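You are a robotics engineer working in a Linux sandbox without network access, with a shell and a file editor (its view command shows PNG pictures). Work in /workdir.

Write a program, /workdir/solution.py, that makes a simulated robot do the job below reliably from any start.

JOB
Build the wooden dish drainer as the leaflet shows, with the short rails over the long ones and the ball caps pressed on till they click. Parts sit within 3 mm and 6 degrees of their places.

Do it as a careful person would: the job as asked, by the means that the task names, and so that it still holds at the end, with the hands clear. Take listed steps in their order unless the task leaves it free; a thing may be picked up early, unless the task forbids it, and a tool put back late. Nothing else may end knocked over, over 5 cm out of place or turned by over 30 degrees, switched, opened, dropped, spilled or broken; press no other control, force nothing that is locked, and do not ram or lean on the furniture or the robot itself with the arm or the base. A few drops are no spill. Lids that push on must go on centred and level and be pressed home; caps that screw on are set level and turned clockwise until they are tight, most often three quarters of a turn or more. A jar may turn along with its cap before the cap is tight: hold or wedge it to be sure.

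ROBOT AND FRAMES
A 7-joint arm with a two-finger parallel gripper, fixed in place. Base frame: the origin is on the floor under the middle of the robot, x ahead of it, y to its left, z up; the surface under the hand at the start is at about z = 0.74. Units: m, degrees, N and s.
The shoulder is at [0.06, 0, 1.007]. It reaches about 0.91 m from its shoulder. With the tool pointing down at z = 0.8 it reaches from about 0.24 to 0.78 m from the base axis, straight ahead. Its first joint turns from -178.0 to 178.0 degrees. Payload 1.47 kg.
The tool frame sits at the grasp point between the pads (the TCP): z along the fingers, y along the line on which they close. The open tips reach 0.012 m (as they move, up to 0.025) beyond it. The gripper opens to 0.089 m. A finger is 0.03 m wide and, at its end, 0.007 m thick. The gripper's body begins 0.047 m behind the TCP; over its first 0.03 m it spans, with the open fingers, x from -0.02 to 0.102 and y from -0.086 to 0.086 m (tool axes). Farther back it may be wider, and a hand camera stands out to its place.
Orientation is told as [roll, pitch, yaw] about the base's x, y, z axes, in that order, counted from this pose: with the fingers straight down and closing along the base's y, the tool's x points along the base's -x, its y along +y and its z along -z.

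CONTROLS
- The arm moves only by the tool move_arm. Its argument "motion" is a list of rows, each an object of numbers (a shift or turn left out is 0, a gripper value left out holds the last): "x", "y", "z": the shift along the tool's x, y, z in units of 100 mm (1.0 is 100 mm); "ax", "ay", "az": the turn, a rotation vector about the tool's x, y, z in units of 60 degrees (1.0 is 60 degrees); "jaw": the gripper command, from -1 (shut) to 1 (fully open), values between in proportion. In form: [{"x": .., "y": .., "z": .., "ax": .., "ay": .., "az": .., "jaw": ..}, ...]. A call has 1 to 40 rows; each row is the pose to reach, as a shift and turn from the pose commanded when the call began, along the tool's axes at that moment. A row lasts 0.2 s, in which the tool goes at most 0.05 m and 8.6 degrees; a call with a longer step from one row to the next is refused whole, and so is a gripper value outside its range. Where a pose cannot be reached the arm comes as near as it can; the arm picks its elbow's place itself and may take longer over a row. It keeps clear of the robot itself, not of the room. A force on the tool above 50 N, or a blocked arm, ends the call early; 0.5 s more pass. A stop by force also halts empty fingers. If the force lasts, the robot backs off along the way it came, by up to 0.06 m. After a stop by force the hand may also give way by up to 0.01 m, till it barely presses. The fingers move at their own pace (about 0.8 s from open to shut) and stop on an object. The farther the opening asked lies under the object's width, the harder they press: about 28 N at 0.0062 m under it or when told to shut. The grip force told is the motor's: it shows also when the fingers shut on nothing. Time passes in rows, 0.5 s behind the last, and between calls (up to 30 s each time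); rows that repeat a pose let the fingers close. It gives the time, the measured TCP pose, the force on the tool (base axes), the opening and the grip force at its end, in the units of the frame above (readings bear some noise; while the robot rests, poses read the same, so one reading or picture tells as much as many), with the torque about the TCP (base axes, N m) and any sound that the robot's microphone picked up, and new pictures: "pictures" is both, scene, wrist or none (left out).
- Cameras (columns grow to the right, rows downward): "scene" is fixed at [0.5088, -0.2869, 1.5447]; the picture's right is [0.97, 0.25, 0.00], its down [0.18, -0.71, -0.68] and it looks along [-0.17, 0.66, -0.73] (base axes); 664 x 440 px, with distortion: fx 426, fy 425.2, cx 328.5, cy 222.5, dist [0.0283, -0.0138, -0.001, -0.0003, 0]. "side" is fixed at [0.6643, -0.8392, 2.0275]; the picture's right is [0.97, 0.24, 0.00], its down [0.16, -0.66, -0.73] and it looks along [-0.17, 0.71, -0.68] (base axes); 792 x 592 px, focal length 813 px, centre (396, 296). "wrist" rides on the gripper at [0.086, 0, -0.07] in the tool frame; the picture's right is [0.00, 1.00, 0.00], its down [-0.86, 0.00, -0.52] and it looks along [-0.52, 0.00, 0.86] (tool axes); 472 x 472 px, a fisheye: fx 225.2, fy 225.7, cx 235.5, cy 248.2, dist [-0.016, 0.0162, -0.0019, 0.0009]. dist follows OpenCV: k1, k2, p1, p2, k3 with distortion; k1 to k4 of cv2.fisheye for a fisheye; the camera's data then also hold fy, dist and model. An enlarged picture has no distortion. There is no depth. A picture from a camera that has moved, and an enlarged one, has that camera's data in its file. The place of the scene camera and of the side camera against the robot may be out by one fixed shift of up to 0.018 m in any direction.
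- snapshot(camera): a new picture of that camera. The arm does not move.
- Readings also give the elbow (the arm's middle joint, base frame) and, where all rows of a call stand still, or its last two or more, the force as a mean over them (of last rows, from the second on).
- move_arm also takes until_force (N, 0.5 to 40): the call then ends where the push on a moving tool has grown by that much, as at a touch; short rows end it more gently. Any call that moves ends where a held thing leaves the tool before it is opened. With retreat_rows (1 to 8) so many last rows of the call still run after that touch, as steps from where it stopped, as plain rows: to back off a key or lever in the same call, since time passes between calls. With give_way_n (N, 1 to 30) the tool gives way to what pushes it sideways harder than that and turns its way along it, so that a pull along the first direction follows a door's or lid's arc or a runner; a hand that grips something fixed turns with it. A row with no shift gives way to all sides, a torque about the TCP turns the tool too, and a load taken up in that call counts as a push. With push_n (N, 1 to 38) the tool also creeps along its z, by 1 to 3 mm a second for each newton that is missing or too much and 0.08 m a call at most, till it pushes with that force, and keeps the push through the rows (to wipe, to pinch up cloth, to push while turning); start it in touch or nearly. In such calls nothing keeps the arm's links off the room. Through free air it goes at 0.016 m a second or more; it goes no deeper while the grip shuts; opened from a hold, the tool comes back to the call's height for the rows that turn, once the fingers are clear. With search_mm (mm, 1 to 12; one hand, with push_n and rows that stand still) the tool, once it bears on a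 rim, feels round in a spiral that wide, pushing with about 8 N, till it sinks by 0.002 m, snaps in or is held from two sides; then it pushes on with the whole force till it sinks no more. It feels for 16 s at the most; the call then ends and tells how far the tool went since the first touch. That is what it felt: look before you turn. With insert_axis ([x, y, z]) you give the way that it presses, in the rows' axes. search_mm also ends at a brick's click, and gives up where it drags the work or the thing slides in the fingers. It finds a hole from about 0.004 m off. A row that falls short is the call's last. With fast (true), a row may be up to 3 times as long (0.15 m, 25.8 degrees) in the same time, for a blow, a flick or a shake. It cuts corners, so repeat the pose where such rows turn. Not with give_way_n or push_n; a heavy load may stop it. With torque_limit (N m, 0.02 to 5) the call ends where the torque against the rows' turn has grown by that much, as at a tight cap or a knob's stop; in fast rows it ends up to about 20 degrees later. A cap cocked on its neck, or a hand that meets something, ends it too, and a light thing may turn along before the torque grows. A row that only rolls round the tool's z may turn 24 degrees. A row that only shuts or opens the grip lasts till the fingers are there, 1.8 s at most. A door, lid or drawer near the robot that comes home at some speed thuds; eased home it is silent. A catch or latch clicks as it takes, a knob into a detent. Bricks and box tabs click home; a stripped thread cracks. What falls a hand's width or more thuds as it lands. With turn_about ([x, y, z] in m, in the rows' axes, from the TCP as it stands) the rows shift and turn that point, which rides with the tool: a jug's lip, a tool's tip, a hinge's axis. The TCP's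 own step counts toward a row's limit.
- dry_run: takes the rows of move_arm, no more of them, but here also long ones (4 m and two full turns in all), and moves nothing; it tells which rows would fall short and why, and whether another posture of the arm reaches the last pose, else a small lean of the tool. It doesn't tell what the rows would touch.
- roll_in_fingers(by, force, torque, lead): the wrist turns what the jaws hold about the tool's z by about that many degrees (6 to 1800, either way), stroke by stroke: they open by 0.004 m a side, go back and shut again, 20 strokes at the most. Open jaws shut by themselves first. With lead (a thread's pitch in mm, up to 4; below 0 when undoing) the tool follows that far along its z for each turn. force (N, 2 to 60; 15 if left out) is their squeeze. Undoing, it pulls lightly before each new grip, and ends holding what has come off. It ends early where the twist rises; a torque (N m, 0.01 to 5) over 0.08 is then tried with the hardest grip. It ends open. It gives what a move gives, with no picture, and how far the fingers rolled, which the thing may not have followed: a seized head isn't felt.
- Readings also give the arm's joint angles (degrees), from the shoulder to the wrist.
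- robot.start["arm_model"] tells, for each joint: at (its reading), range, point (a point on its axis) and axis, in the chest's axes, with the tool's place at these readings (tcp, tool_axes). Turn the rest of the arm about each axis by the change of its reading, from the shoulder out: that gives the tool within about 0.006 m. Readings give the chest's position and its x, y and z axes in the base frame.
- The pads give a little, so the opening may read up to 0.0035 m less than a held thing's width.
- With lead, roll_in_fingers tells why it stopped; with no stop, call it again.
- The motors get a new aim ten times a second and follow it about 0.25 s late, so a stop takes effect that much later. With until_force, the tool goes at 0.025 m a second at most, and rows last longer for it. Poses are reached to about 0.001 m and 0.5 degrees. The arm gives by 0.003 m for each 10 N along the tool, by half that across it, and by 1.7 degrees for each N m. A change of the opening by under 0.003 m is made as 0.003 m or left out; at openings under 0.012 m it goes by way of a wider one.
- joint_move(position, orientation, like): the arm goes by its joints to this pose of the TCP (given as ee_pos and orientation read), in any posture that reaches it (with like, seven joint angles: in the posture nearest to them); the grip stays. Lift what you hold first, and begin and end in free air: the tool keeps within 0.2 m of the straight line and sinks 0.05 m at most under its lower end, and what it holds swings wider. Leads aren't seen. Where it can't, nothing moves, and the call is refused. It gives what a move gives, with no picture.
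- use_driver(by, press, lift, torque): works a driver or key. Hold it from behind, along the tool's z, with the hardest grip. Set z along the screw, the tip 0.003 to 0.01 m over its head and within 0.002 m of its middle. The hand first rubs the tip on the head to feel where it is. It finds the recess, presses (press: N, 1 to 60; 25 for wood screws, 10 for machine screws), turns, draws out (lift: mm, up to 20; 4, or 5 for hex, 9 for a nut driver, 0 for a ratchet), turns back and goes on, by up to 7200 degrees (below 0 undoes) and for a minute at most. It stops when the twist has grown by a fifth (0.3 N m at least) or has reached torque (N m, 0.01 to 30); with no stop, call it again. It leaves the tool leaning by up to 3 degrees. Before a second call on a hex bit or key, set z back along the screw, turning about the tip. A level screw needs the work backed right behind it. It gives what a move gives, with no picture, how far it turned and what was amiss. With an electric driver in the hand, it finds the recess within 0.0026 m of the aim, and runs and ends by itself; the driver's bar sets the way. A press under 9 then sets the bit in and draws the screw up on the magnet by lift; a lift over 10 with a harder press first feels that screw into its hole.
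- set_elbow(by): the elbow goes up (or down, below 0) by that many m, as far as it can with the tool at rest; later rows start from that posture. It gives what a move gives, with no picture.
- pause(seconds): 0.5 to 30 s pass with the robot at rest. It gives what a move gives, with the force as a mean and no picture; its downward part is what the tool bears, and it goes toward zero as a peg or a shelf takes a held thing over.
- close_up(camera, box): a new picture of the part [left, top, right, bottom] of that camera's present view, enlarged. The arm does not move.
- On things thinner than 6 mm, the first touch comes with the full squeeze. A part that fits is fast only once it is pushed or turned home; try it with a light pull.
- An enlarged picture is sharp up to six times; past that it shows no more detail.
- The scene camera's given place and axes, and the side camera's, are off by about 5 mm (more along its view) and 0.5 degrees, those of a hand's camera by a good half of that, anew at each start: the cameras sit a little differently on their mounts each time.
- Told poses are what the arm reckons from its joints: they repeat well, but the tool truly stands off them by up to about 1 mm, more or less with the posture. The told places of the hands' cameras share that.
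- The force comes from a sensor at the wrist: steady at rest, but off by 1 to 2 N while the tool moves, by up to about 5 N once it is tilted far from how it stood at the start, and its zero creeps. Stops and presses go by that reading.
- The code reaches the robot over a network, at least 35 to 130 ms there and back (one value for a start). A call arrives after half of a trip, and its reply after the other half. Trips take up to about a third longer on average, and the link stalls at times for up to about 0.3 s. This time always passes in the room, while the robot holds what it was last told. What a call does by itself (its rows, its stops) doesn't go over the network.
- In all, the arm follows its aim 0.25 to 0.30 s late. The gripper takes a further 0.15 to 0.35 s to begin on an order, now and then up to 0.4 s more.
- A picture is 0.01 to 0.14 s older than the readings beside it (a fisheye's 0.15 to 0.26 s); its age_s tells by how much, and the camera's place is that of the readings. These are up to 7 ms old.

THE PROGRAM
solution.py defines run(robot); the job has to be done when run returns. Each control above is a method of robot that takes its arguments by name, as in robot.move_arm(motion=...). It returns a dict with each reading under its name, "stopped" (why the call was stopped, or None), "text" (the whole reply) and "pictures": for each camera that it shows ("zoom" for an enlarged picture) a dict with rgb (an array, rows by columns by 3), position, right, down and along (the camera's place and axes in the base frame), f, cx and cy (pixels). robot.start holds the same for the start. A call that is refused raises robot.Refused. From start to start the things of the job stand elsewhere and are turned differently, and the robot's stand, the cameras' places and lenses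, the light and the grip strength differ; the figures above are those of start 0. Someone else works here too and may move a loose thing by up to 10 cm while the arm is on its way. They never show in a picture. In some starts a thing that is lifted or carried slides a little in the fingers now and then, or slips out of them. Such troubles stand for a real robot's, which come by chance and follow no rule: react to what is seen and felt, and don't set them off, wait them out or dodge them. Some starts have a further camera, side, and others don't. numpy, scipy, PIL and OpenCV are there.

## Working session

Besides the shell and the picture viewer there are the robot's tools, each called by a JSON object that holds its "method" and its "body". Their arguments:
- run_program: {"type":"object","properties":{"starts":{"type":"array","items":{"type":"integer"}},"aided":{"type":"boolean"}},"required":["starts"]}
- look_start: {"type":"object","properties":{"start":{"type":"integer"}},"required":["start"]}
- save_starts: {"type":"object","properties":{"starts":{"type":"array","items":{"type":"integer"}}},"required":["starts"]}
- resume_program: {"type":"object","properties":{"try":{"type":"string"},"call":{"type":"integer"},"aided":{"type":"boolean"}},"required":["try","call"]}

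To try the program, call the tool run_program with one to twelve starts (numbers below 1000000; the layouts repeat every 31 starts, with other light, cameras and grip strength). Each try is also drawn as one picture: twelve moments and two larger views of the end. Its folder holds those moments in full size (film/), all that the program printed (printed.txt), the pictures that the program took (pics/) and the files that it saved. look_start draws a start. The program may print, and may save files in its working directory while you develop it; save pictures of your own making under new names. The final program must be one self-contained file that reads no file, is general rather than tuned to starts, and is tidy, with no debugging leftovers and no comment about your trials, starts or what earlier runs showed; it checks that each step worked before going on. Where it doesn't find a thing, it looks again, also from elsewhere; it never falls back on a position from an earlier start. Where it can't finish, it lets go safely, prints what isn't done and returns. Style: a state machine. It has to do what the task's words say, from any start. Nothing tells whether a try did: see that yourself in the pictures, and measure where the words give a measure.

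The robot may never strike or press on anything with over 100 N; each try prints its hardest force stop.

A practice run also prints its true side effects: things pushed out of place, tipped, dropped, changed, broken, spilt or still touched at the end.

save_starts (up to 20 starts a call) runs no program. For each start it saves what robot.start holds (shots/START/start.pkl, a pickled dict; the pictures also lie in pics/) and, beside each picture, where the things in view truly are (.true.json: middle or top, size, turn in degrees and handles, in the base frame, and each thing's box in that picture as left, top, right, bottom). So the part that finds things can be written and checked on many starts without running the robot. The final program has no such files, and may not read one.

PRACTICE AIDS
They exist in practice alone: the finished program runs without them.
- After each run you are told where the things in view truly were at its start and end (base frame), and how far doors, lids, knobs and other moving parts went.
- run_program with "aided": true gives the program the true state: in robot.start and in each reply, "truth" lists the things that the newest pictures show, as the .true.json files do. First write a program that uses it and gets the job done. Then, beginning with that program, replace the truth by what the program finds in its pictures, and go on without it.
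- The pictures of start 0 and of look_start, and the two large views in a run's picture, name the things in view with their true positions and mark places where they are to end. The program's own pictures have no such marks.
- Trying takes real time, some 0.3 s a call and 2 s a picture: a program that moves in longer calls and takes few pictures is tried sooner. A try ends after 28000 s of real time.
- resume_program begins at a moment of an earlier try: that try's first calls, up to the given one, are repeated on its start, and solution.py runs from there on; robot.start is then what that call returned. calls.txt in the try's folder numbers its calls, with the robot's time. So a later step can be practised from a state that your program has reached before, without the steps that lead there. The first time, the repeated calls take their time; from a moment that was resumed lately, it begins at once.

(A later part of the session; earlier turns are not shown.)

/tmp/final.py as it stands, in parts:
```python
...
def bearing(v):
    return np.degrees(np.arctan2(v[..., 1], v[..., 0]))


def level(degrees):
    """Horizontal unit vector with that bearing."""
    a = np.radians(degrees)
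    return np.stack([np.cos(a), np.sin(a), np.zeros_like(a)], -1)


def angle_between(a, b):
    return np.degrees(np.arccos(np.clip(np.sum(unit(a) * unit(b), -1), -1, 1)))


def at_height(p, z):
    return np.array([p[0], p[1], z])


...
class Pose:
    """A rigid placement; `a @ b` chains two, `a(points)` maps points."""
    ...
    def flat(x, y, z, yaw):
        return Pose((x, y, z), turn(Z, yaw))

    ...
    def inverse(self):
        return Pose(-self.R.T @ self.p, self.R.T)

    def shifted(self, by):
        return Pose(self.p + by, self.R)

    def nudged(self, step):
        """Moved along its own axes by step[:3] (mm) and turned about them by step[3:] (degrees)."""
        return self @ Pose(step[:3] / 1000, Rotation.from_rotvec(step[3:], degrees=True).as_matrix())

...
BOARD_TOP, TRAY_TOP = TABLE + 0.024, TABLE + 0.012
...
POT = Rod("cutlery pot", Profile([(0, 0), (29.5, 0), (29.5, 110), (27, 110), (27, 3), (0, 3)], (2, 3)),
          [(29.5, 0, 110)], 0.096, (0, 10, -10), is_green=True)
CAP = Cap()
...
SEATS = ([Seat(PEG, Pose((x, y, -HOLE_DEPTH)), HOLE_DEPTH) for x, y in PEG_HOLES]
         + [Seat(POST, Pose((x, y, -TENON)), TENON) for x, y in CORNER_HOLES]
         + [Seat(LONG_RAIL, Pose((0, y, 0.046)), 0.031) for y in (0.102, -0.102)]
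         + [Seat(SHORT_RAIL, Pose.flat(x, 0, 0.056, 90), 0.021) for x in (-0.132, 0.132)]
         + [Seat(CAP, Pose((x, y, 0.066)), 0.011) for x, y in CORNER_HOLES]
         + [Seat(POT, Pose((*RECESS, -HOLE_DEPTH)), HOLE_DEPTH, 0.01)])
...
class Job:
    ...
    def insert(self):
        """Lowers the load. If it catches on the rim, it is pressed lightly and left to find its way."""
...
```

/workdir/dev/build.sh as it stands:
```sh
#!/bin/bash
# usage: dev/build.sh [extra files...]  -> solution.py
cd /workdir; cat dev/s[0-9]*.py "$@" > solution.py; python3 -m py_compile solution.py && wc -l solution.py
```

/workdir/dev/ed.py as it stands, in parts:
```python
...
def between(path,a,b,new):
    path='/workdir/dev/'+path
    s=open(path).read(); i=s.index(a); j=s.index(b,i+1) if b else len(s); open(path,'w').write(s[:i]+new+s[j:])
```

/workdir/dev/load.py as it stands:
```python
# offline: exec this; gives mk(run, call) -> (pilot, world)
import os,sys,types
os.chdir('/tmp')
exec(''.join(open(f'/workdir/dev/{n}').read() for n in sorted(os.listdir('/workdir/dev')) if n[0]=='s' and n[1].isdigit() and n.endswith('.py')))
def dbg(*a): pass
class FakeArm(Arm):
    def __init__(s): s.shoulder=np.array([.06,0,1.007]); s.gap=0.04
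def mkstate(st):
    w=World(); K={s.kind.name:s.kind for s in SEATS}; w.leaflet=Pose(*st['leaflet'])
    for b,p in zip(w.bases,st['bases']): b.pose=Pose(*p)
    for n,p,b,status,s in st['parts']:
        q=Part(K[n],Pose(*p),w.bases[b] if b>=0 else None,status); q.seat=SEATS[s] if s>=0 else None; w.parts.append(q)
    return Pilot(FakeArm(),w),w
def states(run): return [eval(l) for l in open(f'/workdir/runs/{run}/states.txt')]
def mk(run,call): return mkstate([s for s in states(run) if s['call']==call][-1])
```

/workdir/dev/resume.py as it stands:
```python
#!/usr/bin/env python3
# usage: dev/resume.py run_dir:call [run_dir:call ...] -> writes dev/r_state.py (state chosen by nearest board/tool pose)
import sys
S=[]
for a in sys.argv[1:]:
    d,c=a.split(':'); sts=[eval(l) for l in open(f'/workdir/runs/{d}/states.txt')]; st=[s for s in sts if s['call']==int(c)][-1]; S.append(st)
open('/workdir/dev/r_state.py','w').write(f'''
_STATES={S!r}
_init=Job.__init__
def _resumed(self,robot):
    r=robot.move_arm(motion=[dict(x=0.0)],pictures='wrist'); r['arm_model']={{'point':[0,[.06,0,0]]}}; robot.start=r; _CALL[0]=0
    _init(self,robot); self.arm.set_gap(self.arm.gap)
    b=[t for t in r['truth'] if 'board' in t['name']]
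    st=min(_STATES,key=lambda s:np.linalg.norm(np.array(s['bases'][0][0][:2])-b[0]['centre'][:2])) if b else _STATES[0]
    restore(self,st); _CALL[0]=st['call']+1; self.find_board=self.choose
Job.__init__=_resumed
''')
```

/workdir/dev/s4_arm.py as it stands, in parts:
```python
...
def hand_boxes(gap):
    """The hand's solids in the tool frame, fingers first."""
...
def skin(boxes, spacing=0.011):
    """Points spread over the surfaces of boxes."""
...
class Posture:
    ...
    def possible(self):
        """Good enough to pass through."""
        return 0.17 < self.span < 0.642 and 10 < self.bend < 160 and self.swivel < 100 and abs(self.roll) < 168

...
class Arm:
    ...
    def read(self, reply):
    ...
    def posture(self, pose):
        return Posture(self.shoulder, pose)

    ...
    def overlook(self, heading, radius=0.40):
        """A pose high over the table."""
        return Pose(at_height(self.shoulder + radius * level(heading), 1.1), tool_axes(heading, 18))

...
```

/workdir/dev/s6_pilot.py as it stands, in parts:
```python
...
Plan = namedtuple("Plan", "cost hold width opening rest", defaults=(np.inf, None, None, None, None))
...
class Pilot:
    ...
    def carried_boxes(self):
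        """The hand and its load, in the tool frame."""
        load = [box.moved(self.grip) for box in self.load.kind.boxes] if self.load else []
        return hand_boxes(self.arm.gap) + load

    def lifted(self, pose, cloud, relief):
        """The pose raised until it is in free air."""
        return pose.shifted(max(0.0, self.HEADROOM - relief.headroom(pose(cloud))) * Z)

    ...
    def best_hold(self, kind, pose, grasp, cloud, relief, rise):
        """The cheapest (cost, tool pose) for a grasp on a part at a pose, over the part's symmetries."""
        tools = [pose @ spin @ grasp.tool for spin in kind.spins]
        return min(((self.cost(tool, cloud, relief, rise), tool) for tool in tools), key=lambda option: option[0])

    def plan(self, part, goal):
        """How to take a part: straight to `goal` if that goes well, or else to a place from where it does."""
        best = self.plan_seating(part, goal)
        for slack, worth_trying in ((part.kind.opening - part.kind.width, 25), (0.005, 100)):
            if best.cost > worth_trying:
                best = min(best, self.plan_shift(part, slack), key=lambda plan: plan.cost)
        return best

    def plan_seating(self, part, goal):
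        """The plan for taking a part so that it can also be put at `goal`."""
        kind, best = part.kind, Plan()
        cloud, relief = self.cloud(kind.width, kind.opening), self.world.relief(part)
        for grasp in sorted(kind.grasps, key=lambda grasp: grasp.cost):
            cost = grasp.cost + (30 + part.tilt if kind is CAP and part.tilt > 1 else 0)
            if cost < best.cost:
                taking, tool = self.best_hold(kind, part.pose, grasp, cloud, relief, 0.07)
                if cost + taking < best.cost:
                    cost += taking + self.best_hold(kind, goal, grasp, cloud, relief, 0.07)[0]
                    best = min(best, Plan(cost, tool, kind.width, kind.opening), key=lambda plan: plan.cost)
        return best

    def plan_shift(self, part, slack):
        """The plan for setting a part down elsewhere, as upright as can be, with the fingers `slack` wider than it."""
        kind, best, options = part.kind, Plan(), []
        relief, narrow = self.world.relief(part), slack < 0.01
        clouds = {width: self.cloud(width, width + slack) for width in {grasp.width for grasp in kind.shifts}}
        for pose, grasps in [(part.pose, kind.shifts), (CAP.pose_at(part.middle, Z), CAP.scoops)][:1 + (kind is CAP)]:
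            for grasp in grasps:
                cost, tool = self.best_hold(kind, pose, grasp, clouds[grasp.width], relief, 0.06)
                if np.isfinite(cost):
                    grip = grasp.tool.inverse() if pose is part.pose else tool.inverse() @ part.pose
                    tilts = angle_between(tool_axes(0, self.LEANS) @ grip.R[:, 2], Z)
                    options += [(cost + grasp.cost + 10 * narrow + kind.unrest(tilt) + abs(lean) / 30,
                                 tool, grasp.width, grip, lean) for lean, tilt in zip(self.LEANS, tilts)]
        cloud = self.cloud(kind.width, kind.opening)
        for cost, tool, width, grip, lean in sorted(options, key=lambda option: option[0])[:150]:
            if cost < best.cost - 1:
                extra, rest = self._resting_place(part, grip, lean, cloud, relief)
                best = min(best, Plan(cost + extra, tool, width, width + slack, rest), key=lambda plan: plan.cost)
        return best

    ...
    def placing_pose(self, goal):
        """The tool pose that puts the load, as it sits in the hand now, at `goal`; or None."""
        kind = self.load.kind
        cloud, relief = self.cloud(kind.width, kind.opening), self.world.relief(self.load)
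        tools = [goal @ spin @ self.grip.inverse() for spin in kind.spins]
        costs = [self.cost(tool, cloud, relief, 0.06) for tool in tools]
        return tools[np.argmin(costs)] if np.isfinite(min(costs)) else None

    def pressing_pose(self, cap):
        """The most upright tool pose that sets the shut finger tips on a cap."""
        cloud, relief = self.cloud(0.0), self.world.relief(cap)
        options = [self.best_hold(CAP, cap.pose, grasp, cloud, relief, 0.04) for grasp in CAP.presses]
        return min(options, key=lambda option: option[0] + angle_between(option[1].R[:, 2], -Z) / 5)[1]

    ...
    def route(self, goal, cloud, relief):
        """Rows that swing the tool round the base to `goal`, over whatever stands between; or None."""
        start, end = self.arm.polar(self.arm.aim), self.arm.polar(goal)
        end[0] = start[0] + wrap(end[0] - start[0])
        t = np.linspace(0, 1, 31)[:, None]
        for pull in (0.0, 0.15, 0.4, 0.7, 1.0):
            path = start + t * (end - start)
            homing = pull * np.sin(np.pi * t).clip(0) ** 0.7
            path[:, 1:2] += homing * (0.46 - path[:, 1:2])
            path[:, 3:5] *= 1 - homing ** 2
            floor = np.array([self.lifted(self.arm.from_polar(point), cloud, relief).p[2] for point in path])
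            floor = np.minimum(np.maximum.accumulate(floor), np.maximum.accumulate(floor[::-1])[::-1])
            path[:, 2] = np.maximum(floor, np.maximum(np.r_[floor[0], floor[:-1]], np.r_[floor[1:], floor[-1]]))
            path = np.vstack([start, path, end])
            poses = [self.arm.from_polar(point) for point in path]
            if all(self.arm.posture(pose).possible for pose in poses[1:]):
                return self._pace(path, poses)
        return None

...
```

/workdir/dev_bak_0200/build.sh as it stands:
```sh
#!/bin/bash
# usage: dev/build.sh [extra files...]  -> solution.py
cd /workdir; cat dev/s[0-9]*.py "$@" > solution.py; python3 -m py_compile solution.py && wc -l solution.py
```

```bash
cd /workdir && cp -r dev dev_bak_0800 && python3 - <<'EOF'
import sys; sys.path.insert(0,'dev'); from ed import *
sub('s4_arm.py','0.17 < self.span < 0.642','0.17 < self.span < 0.647')
between('s6_pilot.py','    def plan(self, part, goal):','    def plan_shift(', '''    def plan(self, part, goal):
        """How to take a part: straight to `goal` if that goes well, or else to a place from where it does.

        The more often it has been set down already, the more awkward the straight way may be.
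        """
        best = self.plan_seating(part, goal)
        best = best._replace(cost=best.cost - 4 * len(self.used_spots) ** 2)
        for slack, worth_trying in ((part.kind.opening - part.kind.width, 25), (0.005, 100)):
            if best.cost > worth_trying:
                best = min(best, self.plan_shift(part, slack), key=lambda plan: plan.cost)
        return best

    def plan_seating(self, part, goal):
        """The plan for taking a part so that it can also be put at `goal`. What no grasp can spare is not counted."""
        kind, best = part.kind, Plan()
        cloud, relief = self.cloud(kind.width, kind.opening), self.world.relief(part)
        placings = [grasp.cost + self.best_hold(kind, goal, grasp, cloud, relief, 0.055)[0] for grasp in kind.grasps]
        for placing, grasp in sorted(zip(placings, kind.grasps), key=lambda option: option[0]):
            if np.isfinite(placing):
                cost = placing - min(placings) + (30 + part.tilt if kind is CAP and part.tilt > 1 else 0)
                if cost < best.cost:
                    taking, tool = self.best_hold(kind, part.pose, grasp, cloud, relief, 0.07)
                    best = min(best, Plan(cost + taking, tool, kind.width, kind.opening), key=lambda plan: plan.cost)
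        return best

''')
sub('s6_pilot.py','costs = [self.cost(tool, cloud, relief, 0.06) for tool in tools]','costs = [self.cost(tool, cloud, relief, 0.055) for tool in tools]')
EOF
cat > dev/t20.py <<'EOF'
# planning-only sweep: python3 dev/t20.py dy_mm dyaw [layouts]
exec(open('/workdir/dev/load.py').read())
import pickle,time
from multiprocessing import Pool
S=pickle.load(open('/workdir/dev/first_states.pkl','rb'))
def sim(a):
    k,dx,dy,dyaw=a
    pl,w=mkstate(S[k]); arm=pl.arm; out=[]; t0=time.process_time()
    w.board.pose=w.board.pose.nudged(np.array([dx,dy,0,0,0,dyaw]))
    w.leaflet=w.leaflet.shifted(w.board.pose.R@np.array([0,max(dy,0),0])/1000)
    arm.aim=arm.pose=arm.overlook(bearing(w.board.pose.p-arm.shoulder)); worst=0
    def go(goal,tag,gap=None):
        cloud=skin(pl.carried_boxes()+(hand_boxes(gap) if gap else [])); relief=w.relief(pl.load)
        g=pl.lifted(goal,cloud,relief); rows=pl.route(g,cloud,relief)
        if rows is None: out.append('NOWAY '+tag)
        arm.aim=arm.pose=g
    for i,seat in enumerate(SEATS):
        loose=[p for p in w.parts if p.kind is seat.kind and not p.seat]
        if not loose: out.append(f'none {i}'); continue
        part=min(loose,key=lambda p:np.linalg.norm(p.middle-w.board.pose.p)); pl.used_spots=[]
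        if part.kind is POT: part.pose=Pose(at_height(part.pose.p,TRAY_TOP))
        goal=w.board.pose@seat.pose; tag=f'{i}:{seat.kind.name}'
        for n in range(8):
            plan=pl.plan(part,goal)
            if plan.hold is None: out.append('NOHOLD '+tag); break
            go(plan.hold,'hold '+tag,plan.opening); arm.gap=plan.width
            pl.load,pl.grip=part,plan.hold.inverse()@part.pose
            arm.aim=arm.pose=pl.lifted(plan.hold.shifted(.03*Z),skin(pl.carried_boxes()),w.relief(part))
            if not arm.posture(arm.aim).possible: out.append(f'LIFT {tag} {arm.posture(arm.aim).span:.3f}')
            if plan.rest is None:
                worst=max(worst,plan.cost)
                g=pl.placing_pose(goal)
                if g is None: out.append('NOPLACE '+tag); break
                off=0.025*Z-0.018*level(g.yaw) if part.kind is CAP else 0.012*Z
                go(g.shifted(seat.entry*Z+off),'seat '+tag); break
            go(plan.rest,'rest '+tag); part.pose=Pose.flat(*(plan.rest@pl.grip).p,(plan.rest@pl.grip).yaw); pl.used_spots.append(part.middle); pl.load=None
        if n: out.append(f'{n} shifts {tag}')
        pl.load=None; part.pose,part.seat,part.base=goal,seat,w.board
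        if part.kind is CAP:
            t=pl.pressing_pose(part); arm.gap=0
            c=pl.cost(t,pl.cloud(0.0),w.relief(part),.04); l=angle_between(t.R[:,2],-Z)
            if c>20 or l>15: out.append(f'press {tag} cost {c:.0f} lean {l:.0f}')
            go(t,'press '+tag)
    return f'{a} rail {np.hypot(*(w.board.pose((0,.102,0))-arm.shoulder)[:2]):.3f} worst {worst:.0f} cpu {time.process_time()-t0:.0f} {out}'
if __name__=='__main__':
    dx,dy,dyaw=map(float,sys.argv[1:4]); ks=[int(x) for x in sys.argv[4:]] or sorted(S)
    with Pool(os.cpu_count()) as p:
        for r in p.imap(sim,[(k,dx,dy,dyaw) for k in ks]): print(r,flush=True)
EOF
nproc; OMP_NUM_THREADS=1 timeout 560 python3 dev/t20.py 0 0 0
```

```text
2
(0, 0.0, 0.0, 0.0) rail 0.665 worst 4 cpu 11 []
(1, 0.0, 0.0, 0.0) rail 0.455 worst 4 cpu 10 ['1 shifts 14:ball cap', 'none 15', 'none 16', 'none 17']
(2, 0.0, 0.0, 0.0) rail 0.569 worst 4 cpu 10 ['none 16', 'none 17']
(3, 0.0, 0.0, 0.0) rail 0.679 worst 15 cpu 13 []
(4, 0.0, 0.0, 0.0) rail 0.488 worst 14 cpu 11 ['none 16', 'none 17']
(5, 0.0, 0.0, 0.0) rail 0.682 worst 5 cpu 12 []
(6, 0.0, 0.0, 0.0) rail 0.675 worst 6 cpu 13 []
(7, 0.0, 0.0, 0.0) rail 0.685 worst 4 cpu 11 ['none 17']
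(8, 0.0, 0.0, 0.0) rail 0.702 worst 8 cpu 13 []
(9, 0.0, 0.0, 0.0) rail 0.641 worst 11 cpu 13 []
(10, 0.0, 0.0, 0.0) rail 0.585 worst 6 cpu 10 ['none 16', 'none 17']
(11, 0.0, 0.0, 0.0) rail 0.555 worst 10 cpu 15 ['1 shifts 14:ball cap']
(12, 0.0, 0.0, 0.0) rail 0.700 worst 6 cpu 12 []
(13, 0.0, 0.0, 0.0) rail 0.552 worst 4 cpu 13 []
(14, 0.0, 0.0, 0.0) rail 0.536 worst 8 cpu 14 []
(15, 0.0, 0.0, 0.0) rail 0.666 worst 5 cpu 9 ['none 15', 'none 16', 'none 17']
(16, 0.0, 0.0, 0.0) rail 0.531 worst 5 cpu 14 []
(17, 0.0, 0.0, 0.0) rail 0.578 worst 3 cpu 10 ['none 16', 'none 17']
(18, 0.0, 0.0, 0.0) rail 0.671 worst 5 cpu 15 ['1 shifts 14:ball cap', 'none 17']
(19, 0.0, 0.0, 0.0) rail 0.562 worst 3 cpu 11 ['none 16', 'none 17']
(20, 0.0, 0.0, 0.0) rail 0.677 worst 4 cpu 15 []
```

```bash
cd /workdir && cat dev/s7_eyes.py
```

```text
# ---------------------------------------------------------------- searching for loose parts

class Clues:
    """What a view shows that the known things do not explain: edge directions and green."""

    CHANNELS = np.array([[0.33, 2, -1], [0.33, 0, 2], [0.33, -2, -1]], np.float32)

    def __init__(self, view, low_solids, decoys):
        self.view = view
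        smooth = cv2.GaussianBlur(view.rgb, (0, 0), 0.8)
        dy, dx = np.gradient(np.log(smooth + 12) @ self.CHANNELS, axis=(0, 1))
        xx, yy, xy = (np.sum(product, -1) for product in (dx * dx, dy * dy, dx * dy))
        scale = xx + yy + 0.01 ** 2 + cv2.GaussianBlur(np.minimum(xx + yy, 0.05 ** 2), (0, 0), 4)

        red, green, blue = np.moveaxis(smooth, -1, 0)
        self.green = np.clip(((green - np.maximum(red, blue)) / (green + 20) - 0.02) / 0.1, 0, 1)
        self.green[self._cover(decoys) > 0] = np.nan

        covered = self._cover(view.screens[len(low_solids):])
        wires = np.vstack([box.wires(150) for box in low_solids])
        wires = wires[view.inside(view.project(wires)) & ~view.hidden(wires)]
        for pixel, size in zip(view.project(wires), view.pixel_size(wires)):
            cv2.circle(covered, pixel.round().astype(int).tolist(), min(3, 1 + round(0.001 / size)), 1, -1)
        self.field = np.dstack([xx - yy, 2 * xy]) * ((1 - covered) / scale)[..., None]

    def _cover(self, boxes):
        """The pixels that show any of some boxes."""
        view = self.view
        pixels = np.stack(np.meshgrid(np.arange(0, view.width, 2), np.arange(0, view.height, 2)), -1) + 0.5
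        ground = view.on_plane(pixels, TABLE)
        covered = np.any([box.hides(view.eye, ground) for box in boxes], 0)
        return cv2.dilate(covered.astype(np.uint8).repeat(2, 0).repeat(2, 1), np.ones((3, 3)))

    def edge_match(self, points, tangents, blur):
        """From -1 to 1: how well the picture shows edges along `tangents` at `points`, give or take `blur` pixels."""
        field = cv2.GaussianBlur(self.field, (0, 0), blur) * np.hypot(1, blur / 1.5)
        field /= np.maximum(1, np.linalg.norm(field, axis=-1, keepdims=True))
        pixels = self.view.project(points)
        dx, dy = np.moveaxis(unit(self.view.project(points + 0.002 * tangents) - pixels), -1, 0)
        found = np.nan_to_num(self.view.lookup(pixels, field.astype(np.float32)))
        return found[..., 0] * (dy * dy - dx * dx) - found[..., 1] * 2 * dx * dy

    def greenness(self, points):
        return self.view.lookup(self.view.project(points), self.green)


class Search:
    """Finds a part in whatever way it stands or lies, by scoring many placements and refining the best."""

    STAGES = ((1.0, 400), (1.0, 200), (0.75, 100), (0.5, 50), (0.35, 30), (0.2, 20), (0.1, 12))
    BLANK = 0.25

    def __init__(self, kind, clues, floor, tops, rng):
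        self.kind, self.clues, self.floor, self.tops, self.rng = kind, clues, floor, tops, rng

    def score(self, middles, axes, blur):
        total = 0
        for clue in self.clues:
            points, tangents, weights = self.kind.outline(middles, axes, clue.view.eye)
            match = clue.edge_match(points, tangents, blur / clue.view.pixel_size(middles.mean(0)))
            total += self.BLANK + np.sum(weights * np.where(weights < 0, match.clip(0), match - self.BLANK), 1)
            inside = middles[:, None] + np.linspace(-0.35, 0.35, 4)[:, None] * self.kind.length * axes[:, None]
            total += 0.4 * (np.nan_to_num(clue.greenness(inside)).mean(1) - 0.5) * self.kind.is_green
        afloat = middles[:, 2] - self.kind.resting_height(self.tops, middles, axes)
        return total / len(self.clues) - 5 * np.clip(afloat - 0.005, 0, 1)

    def run(self, centre, spread):
        """The best placements (score, pose) within about `spread` of `centre`, best first."""
        kind, rng = self.kind, self.rng
        blur, count = (0.0008, 12000) if kind is CAP else (0.002, 60000)
        middles = centre + rng.normal(size=(count, 3)) * spread * rng.uniform(0.05, 1.3, (count, 1))
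        axes = kind.likely_axes(rng, count)
        if kind is not CAP:
            middles[:, 2] = np.where(rng.random(count) < 0.85, kind.resting_height(self.floor, middles, axes),
                                     kind.resting_height(self.tops, middles, axes))
        for fineness, keep in self.STAGES:
            scores = self.score(middles, axes, blur * fineness)
            order = np.argsort(0.02 * np.linalg.norm((middles - centre)[:, :2], axis=1) / max(spread, 0.03) - scores)
            cells = np.round(np.column_stack([middles[order, :2] / 0.012, axes[order] * 4])).astype(int)
            kept = order[np.sort(np.unique(cells, axis=0, return_index=True)[1])[:keep]]
            found = [(scores[i], kind.pose_at(middles[i], axes[i])) for i in kept[:12]]
            middles, axes = self._scatter(middles[kept], axes[kept], blur * fineness)
        return sorted(found, key=lambda option: -option[0])

    def _scatter(self, middles, axes, blur):
        """Copies of placements, all but the first of each shaken a little."""
        kind, rng, copies = self.kind, self.rng, 6000 // len(middles)
        middles, axes = np.repeat(middles, copies, 0), np.repeat(axes, copies, 0)
        shake = rng.random((len(middles), 1)) * blur
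        shake[::copies] = 0
        slide = axes * rng.normal(size=shake.shape) * kind.length * 45
        middles = middles + shake * (1.5 * rng.normal(size=middles.shape) + slide)
        axes = unit(axes + shake * rng.normal(size=axes.shape) * 3 / kind.length)
        axes[(rng.random(len(axes)) < 0.1) & (shake[:, 0] > 0)] *= -1
        if kind is not CAP:
            middles[:, 2] = np.maximum(middles[:, 2], kind.resting_height(self.floor, middles, axes) - 0.002)
        return middles, axes


def find_balls(clues, points):
    """Those of some points that are the middles of green balls, clearest first."""
    points = points[np.any([np.nan_to_num(clue.greenness(points)) > 0.4 for clue in clues], 0)]
    total, weight, found = np.zeros(len(points)), 0.0, []
    for clue in clues if len(points) else ():
        sight = unit(points - clue.view.eye)
        across = unit(np.cross(sight, X))
        ring = level(np.arange(0, 360, 36.0))[:, :2] @ np.stack([across, np.cross(sight, across)], 1)
        inner, outer = (clue.greenness(points[:, None] + radius * ring) for radius in (0.0095, 0.018))
        inner[clue.view.hidden(points[:, None] + 0.0095 * (ring - sight[:, None]))] = np.nan
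        trust = np.isfinite(inner).mean(1) ** 2 * np.minimum(1, 0.0025 / clue.view.pixel_size(points)) ** 2
        inner = np.nansum(inner, 1) / np.isfinite(inner).sum(1).clip(1)
        total, weight = total + trust * (inner - np.nan_to_num(outer).mean(1)), weight + trust
    scores = total / (weight + 0.25)
    for i in np.argsort(-scores):
        if scores[i] > 0.4 and all(np.linalg.norm(points[i] - other) > 0.023 for other in found):
            found.append(points[i])
            dbg('ball', points[i], scores[i])
    return found


# ---------------------------------------------------------------- looking

class Eyes:
    """Takes pictures with the wrist camera and measures things in them."""

    def __init__(self, robot, arm, world, pilot):
        self.robot, self.arm, self.world, self.pilot = robot, arm, world, pilot
        self.fix = np.zeros(6)
        self.mount = arm.pose.inverse() @ View(robot.start["pictures"]["wrist"], self.fix).told
        self.rng = pilot.rng

    def screen(self, views, *sought):
        """Tells views what stands in their way, leaving out the parts that are being looked for."""
        solids = self.world.solids(self.pilot.load, *sought)
        for view in views:
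            view.screens = solids + (view.hand if self.pilot.load in sought else view.hand + view.load)
        return views

    def _view(self, picture):
        view = View(picture, self.fix)
        boxes = [box.moved(self.arm.pose) for box in self.pilot.carried_boxes()]
        count = len(hand_boxes(0.0))
        view.hand, view.load = boxes[:count], boxes[count:]
        return self.screen([view])[0]

    def wide(self):
        return self._view(self.robot.snapshot(camera="wrist")["pictures"]["wrist"])

    def close(self, wide, points, margin):
        """An enlarged picture of the part of a wide view that shows some points."""
        pixels = wide.project(points)
        low, high = pixels.min(0), pixels.max(0)
        half = np.clip((high - low).max() / 2 + margin / wide.pixel_size(np.mean(points, 0)), 40, 115)
        middle = np.clip((low + high) / 2, half + 1, wide.width - half - 1)
        box = [float(value) for value in (*(middle - half), *(middle + half))]
        return self._view(self.robot.close_up(camera="wrist", box=box)["pictures"]["zoom"])

    def look(self, margin, *groups):
        """A wide view, and a close one of each group of points."""
        wide = self.wide()
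        return [wide] + [self.close(wide, np.array(points), margin) for points in groups]

    def aimed_at(self, target, twist, lean, distance, above=0.0, aside=0.0):
        """The tool pose that shows a target from a distance, some degrees above and beside the picture's middle."""
        axes = tool_axes(bearing(target - self.arm.shoulder) + twist, lean)
        return Pose(target - axes @ self.mount(distance * turn(X, above) @ turn(Y, aside) @ Z), axes)

    def vantage(self, target, earlier, distance, sought):
        """A reachable pose with a clear sight of a target, from a side unlike those of `earlier` views."""
        pilot = self.pilot
        cloud, relief = skin(pilot.carried_boxes() + hand_boxes(FULL_GAP)), self.world.relief(pilot.load)
        screens = [box for box in self.world.solids(pilot.load, sought) if 0.002 < box.distance(target) < 0.2]
        rim = target + 0.012 * np.vstack([np.eye(3), -np.eye(3)[:2]])
        best, choice = np.inf, None
        trials = self.rng.uniform([-140, -15, 0, 0, -25], [140, 35, 1, 30, 25], (400, 5))
        for twist, lean, further, above, aside in trials:
            pose = self.aimed_at(target, twist, lean, distance + 0.15 * further ** 2, above, aside)
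            eye = pose(self.mount.p)
            apart = min([angle_between(eye - target, view.eye - target) for view in earlier], default=60)
            cost = (max(0, 60 - apart) ** 2 / 500 + 1.5 * further ** 2 + np.hypot(above, aside) / 40
                    + max(0, 30 - angle_between(eye - target, Z)) / 30 + self.arm.aim.gap_to(pose)[1] / 120)
            if cost < best and self.arm.posture(pose).easy and relief.headroom(pose(cloud)) > pilot.HEADROOM:
                cost += 8 * np.mean(np.any([box.hides(eye, rim) for box in screens], 0))
                if cost < best:
                    best, choice = cost, pose
        if choice is None:
            raise Setback("there is nowhere to look from")
        return choice

    def circle(self, target, distance, sought, details):
        """Wide views of a target from three sides, each followed by close views of what `details(wide)` names."""
        views = []
        for _ in range(3):
            self.pilot.travel(self.vantage(target, views, distance, sought), None if self.pilot.load else FULL_GAP)
            wide = self.wide()
            views += [wide] + [self.close(wide, points, 0.015) for points in details(wide)]
        return views

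    def spot(self, part, wide):
        """The points of a part to enlarge. A ball is first looked up in the wide view, as it may have rolled."""
        balls = self.balls([wide], part.middle, 0.03, part) if part.kind is CAP else []
        if balls:
            part.pose = CAP.pose_at(balls[0], Z)
        return part.ends()

    def calibrate(self, views):
        """Finds how the camera really sits on the hand, from views of the board from several sides."""
        for reach in (0.006, 0.003, 0.0015):
            board, sightings = self.world.board.pose, []
            for view in views:
                _, seen, points = observe_edges(view, place_edges(BOARD_EDGES, board), reach)
                noise = 2000 * np.maximum(view.pixel_size(points[seen]) * 0.3, reach / 8)
                sightings.append((view.told, BOARD_EDGES[seen], unit(points[seen] - view.eye) @ view.pose.R, noise))

            def moved_board(values):
                return board.nudged(np.array([values[6], values[7], 0, 0, 0, values[8]]))

            def errors(values):
                found = [values[:6] / [3, 3, 3, 0.3, 0.3, 0.3]]
                for told, edges, rays, noise in sightings:
                    camera, placed = told.nudged(values[:6]), place_edges(edges, moved_board(values))
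                    found.append(edge_errors(camera.p, rays @ camera.R.T, placed) / noise)
                return np.concatenate(found)

            values = least_squares(errors, np.r_[self.fix, 0, 0, 0], loss="soft_l1").x
            self.fix, self.world.board.pose = values[:6], moved_board(values)
            for view in views:
                view.pose = view.told.nudged(self.fix)

    def find_base(self, base, views, centre, half, yaws=range(0, 360, 3)):
        """Searches for the board or a tray. Returns the search's score and the fit of the best place."""
        edges = self.world.edges(base)
        for view in views:
            view.screens = view.hand + view.load
        score, pose = search_flat(views, edges, base.top, centre, half, yaws, 0.004)[0]
        fit = Fit(lambda eye: edges, pose, views, [8, 8, 0, 0, 0, 3], (0.008, 0.003, 0.0015))
        dbg('found', base.name, score, fit.share, fit.pose.p, fit.pose.yaw)
        return score, fit

    def track(self, base, views):
        """Brings the pose of the board or a tray up to date. False if the views speak against it being there."""
        views = [view for view in views if np.linalg.norm((view.eye - base.pose.p)[:2]) < 0.33]
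        if not views:
            return True
        edges = self.world.edges(base)
        sought = [part for part in self.world.parts if part.base is base and base is not self.world.board]
        fit = Fit(lambda eye: edges, base.pose, self.screen(views, *sought), [1, 1, 0, 0, 0, 0.2], (0.002, 0.001))
        if fit.in_sight < 60:
            return True
        rivals = [Fit(lambda eye: edges, base.pose, views, [8, 8, 0, 0, 0, 3], (0.005, 0.002, 0.001))]
        if rivals[0].share < 0.33:
            rivals.append(self.find_base(base, views, base.pose.p, 0.13, base.pose.yaw + np.arange(-60, 61, 3))[1])
        for rival in rivals:
            if rival.share > 0.3 and rival.support > max(50, 1.25 * fit.support + 10):
                fit = rival
        dbg(base.name, (base.pose.inverse() @ fit.pose).p * 1000, wrap(fit.pose.yaw - base.pose.yaw), fit.support, fit.share)
        if fit.share > 0.22:
            self.world.move(base, fit.pose)
        return fit.share > 0.22

    def fit_part(self, part, views, spread, reaches, frame=None, start=None):
        return Fit(part.kind.edges, start or part.pose, self.screen(views, part), spread, reaches, frame)

    def is_astray(self, part, views):
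        """Whether views speak against a part being in its seat."""
        fit = self.fit_part(part, views, [1, 1, 2, 1, 1, 0], (0.003, 0.0015))
        dbg('final', part.kind.name, fit.change, fit.support, fit.share, dbg_truth(part.kind.name, fit.pose(part.kind.middle)))
        return fit.in_sight > 30 and (fit.share < 0.25 or np.hypot(*fit.change[:2]) > 3 or fit.change[2] > 3)

    def fit_load(self, views):
        """How the load sits in the hand: as it was taken, unless a slide explains the pictures clearly better."""
        part, tool = self.pilot.load, self.arm.pose
        part.pose = tool @ self.pilot.grip
        stayed = self.fit_part(part, views, [0.5, 0.5, 0.5, 0.3, 0.3, 0.3], (0.0015, 0.0008), tool)
        swing = 0 if part.kind is CAP else 0.45 / part.kind.length
        slides = {(x, 0, z, 0, pitch, 0) for z in (0, 4, 8)
                  for x, pitch in ((0, 0), (4, 0), (-4, 0), (0, swing), (0, -swing))}
        slid = max((self.fit_part(part, views, [2, 0.5, 2, 0.3, swing / 2, 0.3], (0.003, 0.0015, 0.0008), tool,
                                  tool.nudged(np.array(slide)) @ self.pilot.grip) for slide in slides),
                   key=lambda fit: fit.support)
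        dbg_fit('stayed', part, views, stayed)
        has_slid = slid.support > 1.15 * stayed.support + 4 and slid.share > 1.15 * stayed.share
        if has_slid:
            dbg_fit('SLID', part, views, slid)
        return slid if has_slid else stayed

    def target(self, seat, views):
        """Where a seat is. The pot's follows the rim of the recess, and a cap's the tip of its pin."""
        pose = self.world.board.pose @ seat.pose
        if seat.kind is POT:
            fit = Fit(lambda eye: RECESS_EDGES, pose, self.screen(views), [2, 2, 0, 0, 0, 0], (0.003, 0.002, 0.001))
            dbg('recess', fit.change, fit.support, fit.share)
            if fit.share > 0.4:
                pose = fit.pose
        if seat.kind is CAP:
            post = min((part for part in self.world.parts if part.kind is POST),
                       key=lambda part: np.linalg.norm(part.middle - pose.p))
            fit = self.fit_part(post, views, [0.5, 0.5, 0, 1, 1, 0], (0.002, 0.001, 0.0006))
            dbg_fit('pin', post, views, fit)
            if fit.share > 0.25:
                pose = Pose(at_height(fit.pose(POST.height * Z), pose.p[2]), pose.R)
        return pose

    def clues(self, views, *sought):
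        low, decoys = self.world.low_solids(), self.world.decoys(*sought)
        return [Clues(view, low, decoys + view.hand) for view in self.screen(views, *sought)]

    def search(self, part, views, centre, spread):
        """The likeliest placements (score, pose) of a part near `centre`."""
        search = Search(part.kind, self.clues(views, part), self.world.floor(), self.world.relief(part), self.rng)
        return search.run(centre, spread)

    def socketed(self, part, views, centre, radius):
        """How well views show a part in each socket within `radius` of `centre`: (share, pose)."""
        spread, reaches = [0.5, 0.5, 0.3, 0.5, 0.5 if part.kind.is_round else 0.1, 0], (0.002, 0.001)
        if part.kind is CAP:
            spread, reaches = [0.7, 0.7, 2, 2, 2, 0], (0.003, 0.001)
        fits = [(self.fit_part(part, views, spread, reaches, start=pose), pose)
                for pose in self.world.sockets(part.kind, centre, radius)]
        return [(fit.share * (fit.change[2] < 2), pose) for fit, pose in fits]

    def candidates(self, part, views, centre):
        """Places (promise, pose) where wide views seem to show a lost part."""
        kind = part.kind
        if kind is CAP:
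            balls = self.balls(views, centre, 0.4, part)
            return [(-np.linalg.norm(ball - centre), CAP.pose_at(ball, Z)) for ball in balls]
        spread = [3, 3, 3, 3, 3, 0 if kind.is_round else 2]
        return ([(score + 0.3 * self.fit_part(part, views, spread, (0.003, 0.0015), start=pose).share, pose)
                 for score, pose in self.search(part, views, centre, 0.07) if score > 0.3]
                + [option for option in self.socketed(part, views, centre, 0.08) if option[0] > 0.3])

    def measure(self, part, views):
        """The pose of a roughly known part, which may stand or lie in any way; None if it is not there."""
        kind = part.kind
        searched = [view for view in views if (view.model is None) == (kind is CAP)]
        found = self.search(part, searched, part.middle, 0.004 if kind is CAP else 0.02)
        swing = 8 if kind is CAP else 3
        spread = [3, 3, 3, swing, swing, 0 if kind.is_round else 2]
        fits = [(score, self.fit_part(part, views, spread, (0.003, 0.0015, 0.001)[kind is CAP:],
                                      pose @ Pose(kind.middle), pose)) for score, pose in found[:4]]
        score, fit = max(fits, key=lambda option: option[0] + 0.5 * option[1].share)
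        dbg('measure', score, [(round(float(s), 2), round(angle_between(p.R[:, 2], Z))) for s, p in found[:7]], fit.doubt)
        dbg_fit('study', part, views[1::2] if kind.is_round else views[::3], fit)
        for share, pose in self.socketed(part, views, part.middle, 0.015):
            dbg('socket', share)
            if share > max(0.28, 0.85 * fit.share):
                return pose
        if score < 0.3 or fit.share < 0.3:
            return None
        middle, axis = fit.pose(kind.middle), fit.pose.R @ kind.axis
        axis = -axis if kind.is_reversible and axis[2] < 0 else axis
        is_upright = kind.is_round and angle_between(axis, Z) < (8 if kind is CAP else 2)
        return kind.pose_at(middle, Z if is_upright else axis)

    def balls(self, views, centre, half, *sought):
        """The middles of the ball caps that lie, or sit on a post, within `half` of `centre`."""
        points = ground_grid(centre, half, 0.0, 0.003).reshape(-1, 3)
        points[:, 2] = self.world.floor().ground(points) + CAP.width / 2
        perched = [pose(CAP.middle) for pose in self.world.sockets(CAP, centre, half)]
        return find_balls(self.clues(views, *sought), np.vstack([points] + perched))
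```

```bash
cd /workdir && for r in 035_start15 035_start17 035_start19; do echo "## $r"; grep -E '^hunt|SETBACK|^study ball|^CLICK' runs/$r/debug.txt | cut -c1-260; done; python3 - <<'EOF'
for r in (15,17,18,19):
    st=eval(open(f'/workdir/runs/035_start{r}/states.txt').readline())
    print(r,[[round(x,3) for x in p[1][0]] for p in st['parts'] if p[0]=='ball cap'], [round(x,3) for x in st['bases'][1][0]])
EOF
```

```text
## 035_start15
study ball cap [0.2606 0.3521 0.7391] [ 0.17 -0.21  0.04 -0.23 -5.73  0.  ] 227 0.5851
CLICK True [ 2.11  3.36 -1.8 ] [-0.77 -1.79 17.32]
hunt [0.5964 0.2214 0.772 ] [(np.float64(-0.13), array([0.724, 0.196, 0.765])), (np.float64(-0.2), array([0.79 , 0.205, 0.753])), (np.float64(-0.16), array([0.727, 0.124, 0.753]))]
study ball cap [0.7261 0.1949 0.7516] [ 0.01 -0.05 -0.11  0.47 -0.35  0.  ] 243 0.6136
CLICK True [ 2.93  3.26 -1.9 ] [-1.42 -0.9  17.4 ]
hunt [0.5964 0.2214 0.772 ] [(np.float64(-0.16), array([0.727, 0.124, 0.753])), (np.float64(-0.2), array([0.793, 0.205, 0.753]))]
study ball cap [0.7251 0.1353 0.7555] [ 0.15 -0.03 -0.1  -0.18  0.37  0.  ] 318 0.554
study ball cap [0.677  0.1998 0.7662] [-0.05 -0.09 -0.07  0.2  -0.52  0.  ] 263 0.6744
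CLICK True [ 1.43  3.03 -1.9 ] [-1.64 -4.43 18.91]
hunt [0.5964 0.2214 0.772 ] [(np.float64(-0.2), array([0.793, 0.205, 0.753]))]
study ball cap [0.7803 0.207  0.7514] [ 0.2   0.16  0.04 -0.56  0.56  0.  ] 310 0.5556
study ball cap [0.6767 0.1962 0.7664] [-0.   -0.04 -0.21 -0.03  0.54  0.  ] 264 0.6486
CLICK True [ 2.31  1.99 -2.  ] [-3.89 -2.47 19.02]
## 035_start17
study ball cap [ 0.2941 -0.0976  0.7395] [-0.07  0.01 -0.29 -2.   -0.7   0.  ] 240 0.6122
CLICK True [ 5.07  0.86 -2.4 ] [-2.38 -0.73 18.74]
study ball cap [ 0.316  -0.1694  0.7395] [-0.06  0.07 -0.06  1.12 -3.48  0.  ] 237 0.6204
CLICK True [ 5.22 -0.88 -2.2 ] [-2.53  0.72 18.81]
hunt [ 0.4786 -0.3144  0.772 ] [(np.float64(-0.16), array([ 0.478, -0.471,  0.753])), (np.float64(-0.18), array([ 0.526, -0.489,  0.753]))]
study ball cap [ 0.4785 -0.4734  0.7391] [ 0.1  -0.14 -0.13 -1.07  0.93  0.  ] 209 0.5251
CLICK True [ 3.64  1.27 -2.4 ] [-3.54 -1.27 20.42]
hunt [ 0.4786 -0.3144  0.772 ] [(np.float64(-0.18), array([ 0.526, -0.486,  0.753]))]
study ball cap [ 0.5262 -0.4888  0.7389] [-0.03  0.13 -0.13 -0.88 -1.89  0.  ] 205 0.523
CLICK True [ 4.39 -0.99 -1.  ] [-2.04  0.83 20.46]
## 035_start19
SETBACK Setback('stopped in row 14: the held thing left the tool; the commanded pose is now the measured one') 
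hunt [0.5612 0.0108 0.772 ] [(np.float64(0.58), array([ 0.583, -0.002,  0.772])), (np.float64(0.6), array([ 0.581, -0.003,  0.768])), (np.float64(0.61), array([ 0.581, -0.003,  0.768])), (np.float64(0.58), array([ 0.582, -0.003,  0.768]))]
SETBACK Setback('stopped in row 6: the held thing left the tool; the commanded pose is now the measured one') 
hunt [0.5088 0.1736 0.772 ] [(np.float64(0.78), array([0.508, 0.184, 0.744])), (np.float64(0.77), array([0.508, 0.184, 0.744])), (np.float64(0.72), array([0.51 , 0.184, 0.744])), (np.float64(0.71), array([0.51 , 0.184, 0.745]))]
study ball cap [ 0.3134 -0.0273  0.7389] [-0.13  0.08 -0.36 -1.91  1.72  0.  ] 154 0.3909
SETBACK Setback('a ball cap is not where it was') 
study ball cap [ 0.3241 -0.0287  0.74  ] [ 0.02  0.5  -0.01 -3.21 -0.42  0.  ] 129 0.2756
SETBACK Setback('a ball cap is not where it was') 
hunt [ 0.3133 -0.0266  0.772 ] [(np.float64(-0.09), array([ 0.354, -0.106,  0.753]))]
study ball cap [ 0.3534 -0.1063  0.739 ] [-0.12  0.09 -0.36  1.15 -1.48  0.  ] 228 0.5938
CLICK True [ 3.91  1.1  -2.2 ] [-2.07 -1.15 17.68]
study ball cap [ 0.3787 -0.2603  0.7513] [-0.13  0.13 -0.1   0.62 -0.03  0.  ] 245 0.6282
CLICK True [ 4.13 -0.   -2.1 ] [-2.08  0.54 17.49]
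hunt [ 0.4795 -0.3143  0.772 ] [(np.float64(-0.17), array([ 0.571, -0.459,  0.753])), (np.float64(-0.21), array([ 0.619, -0.468,  0.753]))]
study ball cap [ 0.5698 -0.4582  0.7391] [-0.14 -0.05  0.06 -0.67  0.4   0.  ] 198 0.5211
CLICK True [ 3.71  0.84 -0.8 ] [-1.61 -1.01 18.52]
hunt [ 0.4795 -0.3143  0.772 ] [(np.float64(-0.21), array([ 0.619, -0.465,  0.753]))]
study ball cap [ 0.6191 -0.4661  0.7389] [-0.08 -0.1  -0.17  0.37 -1.41  0.  ] 190 0.4703
CLICK True [ 2.62 -1.25 -2.1 ] [-3.52  1.02 18.49]
15 [[0.26, 0.353, 0.74]] [0.596, 0.221, 0.752]
17 [[0.316, -0.17, 0.74], [0.292, -0.098, 0.74]] [0.479, -0.314, 0.752]
18 [[0.296, 0.276, 0.74], [0.335, 0.309, 0.74], [0.614, -0.027, 0.74]] [0.631, 0.186, 0.752]
19 [[0.38, -0.26, 0.752], [0.317, -0.026, 0.74]] [0.479, -0.314, 0.752]
```

```bash
cd /workdir && export OMP_NUM_THREADS=1; for a in "0 5 0" "0 9 0" "0 14 0" "20 0 12" "-20 0 -12"; do timeout 280 python3 dev/t20.py $a 8 12 7 5 | sed "s/'none [0-9]*'//g"; done; timeout 200 python3 dev/t20.py 0 -40 0 1 4 16 14
```

```text
(8, 0.0, 5.0, 0.0) rail 0.707 worst 8 cpu 12 []
(12, 0.0, 5.0, 0.0) rail 0.705 worst 6 cpu 12 ['NOWAY hold 11:long rail']
(7, 0.0, 5.0, 0.0) rail 0.690 worst 4 cpu 11 []
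(5, 0.0, 5.0, 0.0) rail 0.687 worst 5 cpu 12 []
(8, 0.0, 9.0, 0.0) rail 0.711 worst 8 cpu 11 []
(12, 0.0, 9.0, 0.0) rail 0.709 worst 6 cpu 11 ['NOWAY hold 11:long rail']
(7, 0.0, 9.0, 0.0) rail 0.694 worst 4 cpu 10 []
(5, 0.0, 9.0, 0.0) rail 0.691 worst 8 cpu 11 []
(8, 0.0, 14.0, 0.0) rail 0.716 worst 8 cpu 11 ['NOWAY hold 11:long rail']
(12, 0.0, 14.0, 0.0) rail 0.714 worst 6 cpu 15 ['7 shifts 10:long rail']
(7, 0.0, 14.0, 0.0) rail 0.699 worst 4 cpu 9 []
(5, 0.0, 14.0, 0.0) rail 0.696 worst 5 cpu 11 []
(8, 20.0, 0.0, 12.0) rail 0.700 worst 8 cpu 11 []
(12, 20.0, 0.0, 12.0) rail 0.698 worst 7 cpu 11 []
(7, 20.0, 0.0, 12.0) rail 0.683 worst 4 cpu 13 ['1 shifts 14:ball cap', ]
(5, 20.0, 0.0, 12.0) rail 0.680 worst 7 cpu 12 []
(8, -20.0, 0.0, -12.0) rail 0.700 worst 15 cpu 12 ['press 14:ball cap cost 0 lean 20']
(12, -20.0, 0.0, -12.0) rail 0.698 worst 7 cpu 13 ['1 shifts 12:short rail', 'NOWAY press 14:ball cap']
(7, -20.0, 0.0, -12.0) rail 0.683 worst 11 cpu 10 []
(5, -20.0, 0.0, -12.0) rail 0.680 worst 4 cpu 14 ['1 shifts 14:ball cap']
(1, 0.0, -40.0, 0.0) rail 0.415 worst 5 cpu 10 ['1 shifts 12:short rail', 'NOHOLD 14:ball cap', 'none 15', 'none 16', 'none 17']
(4, 0.0, -40.0, 0.0) rail 0.448 worst 5 cpu 11 ['1 shifts 14:ball cap', 'none 16', 'none 17']
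(16, 0.0, -40.0, 0.0) rail 0.492 worst 5 cpu 11 []
(14, 0.0, -40.0, 0.0) rail 0.496 worst 8 cpu 13 ['1 shifts 14:ball cap']
```

```bash
cd /workdir && python3 - <<'EOF'
import sys; sys.path.insert(0,'dev'); from ed import *
sub('s6_pilot.py','for pose in poses[1:]):','for pose in poses[3:-3]):')
sub('s6_pilot.py','''"""Rows that swing the tool round the base to `goal`, over whatever stands between; or None."""''','''"""Rows that swing the tool round the base to `goal`, over whatever stands between; or None.

        Right at its ends the way may graze the limit of the arm's reach.
        """''')
EOF
export OMP_NUM_THREADS=1; for a in "0 5 0" "0 9 0" "0 14 0" "-20 0 -12"; do timeout 280 python3 dev/t20.py $a 8 12 | sed "s/'none [0-9]*'//g"; done
dev/resume.py 035_start12:211; dev/build.sh dev/dbg.py
```

```text
(8, 0.0, 5.0, 0.0) rail 0.707 worst 8 cpu 12 []
(12, 0.0, 5.0, 0.0) rail 0.705 worst 6 cpu 12 []
(8, 0.0, 9.0, 0.0) rail 0.711 worst 8 cpu 12 []
(12, 0.0, 9.0, 0.0) rail 0.709 worst 6 cpu 11 []
(8, 0.0, 14.0, 0.0) rail 0.716 worst 8 cpu 12 []
(12, 0.0, 14.0, 0.0) rail 0.714 worst 6 cpu 16 ['7 shifts 10:long rail']
(8, -20.0, 0.0, -12.0) rail 0.700 worst 15 cpu 14 ['press 14:ball cap cost 0 lean 20']
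(12, -20.0, 0.0, -12.0) rail 0.698 worst 7 cpu 14 ['1 shifts 12:short rail']
2296 solution.py
```

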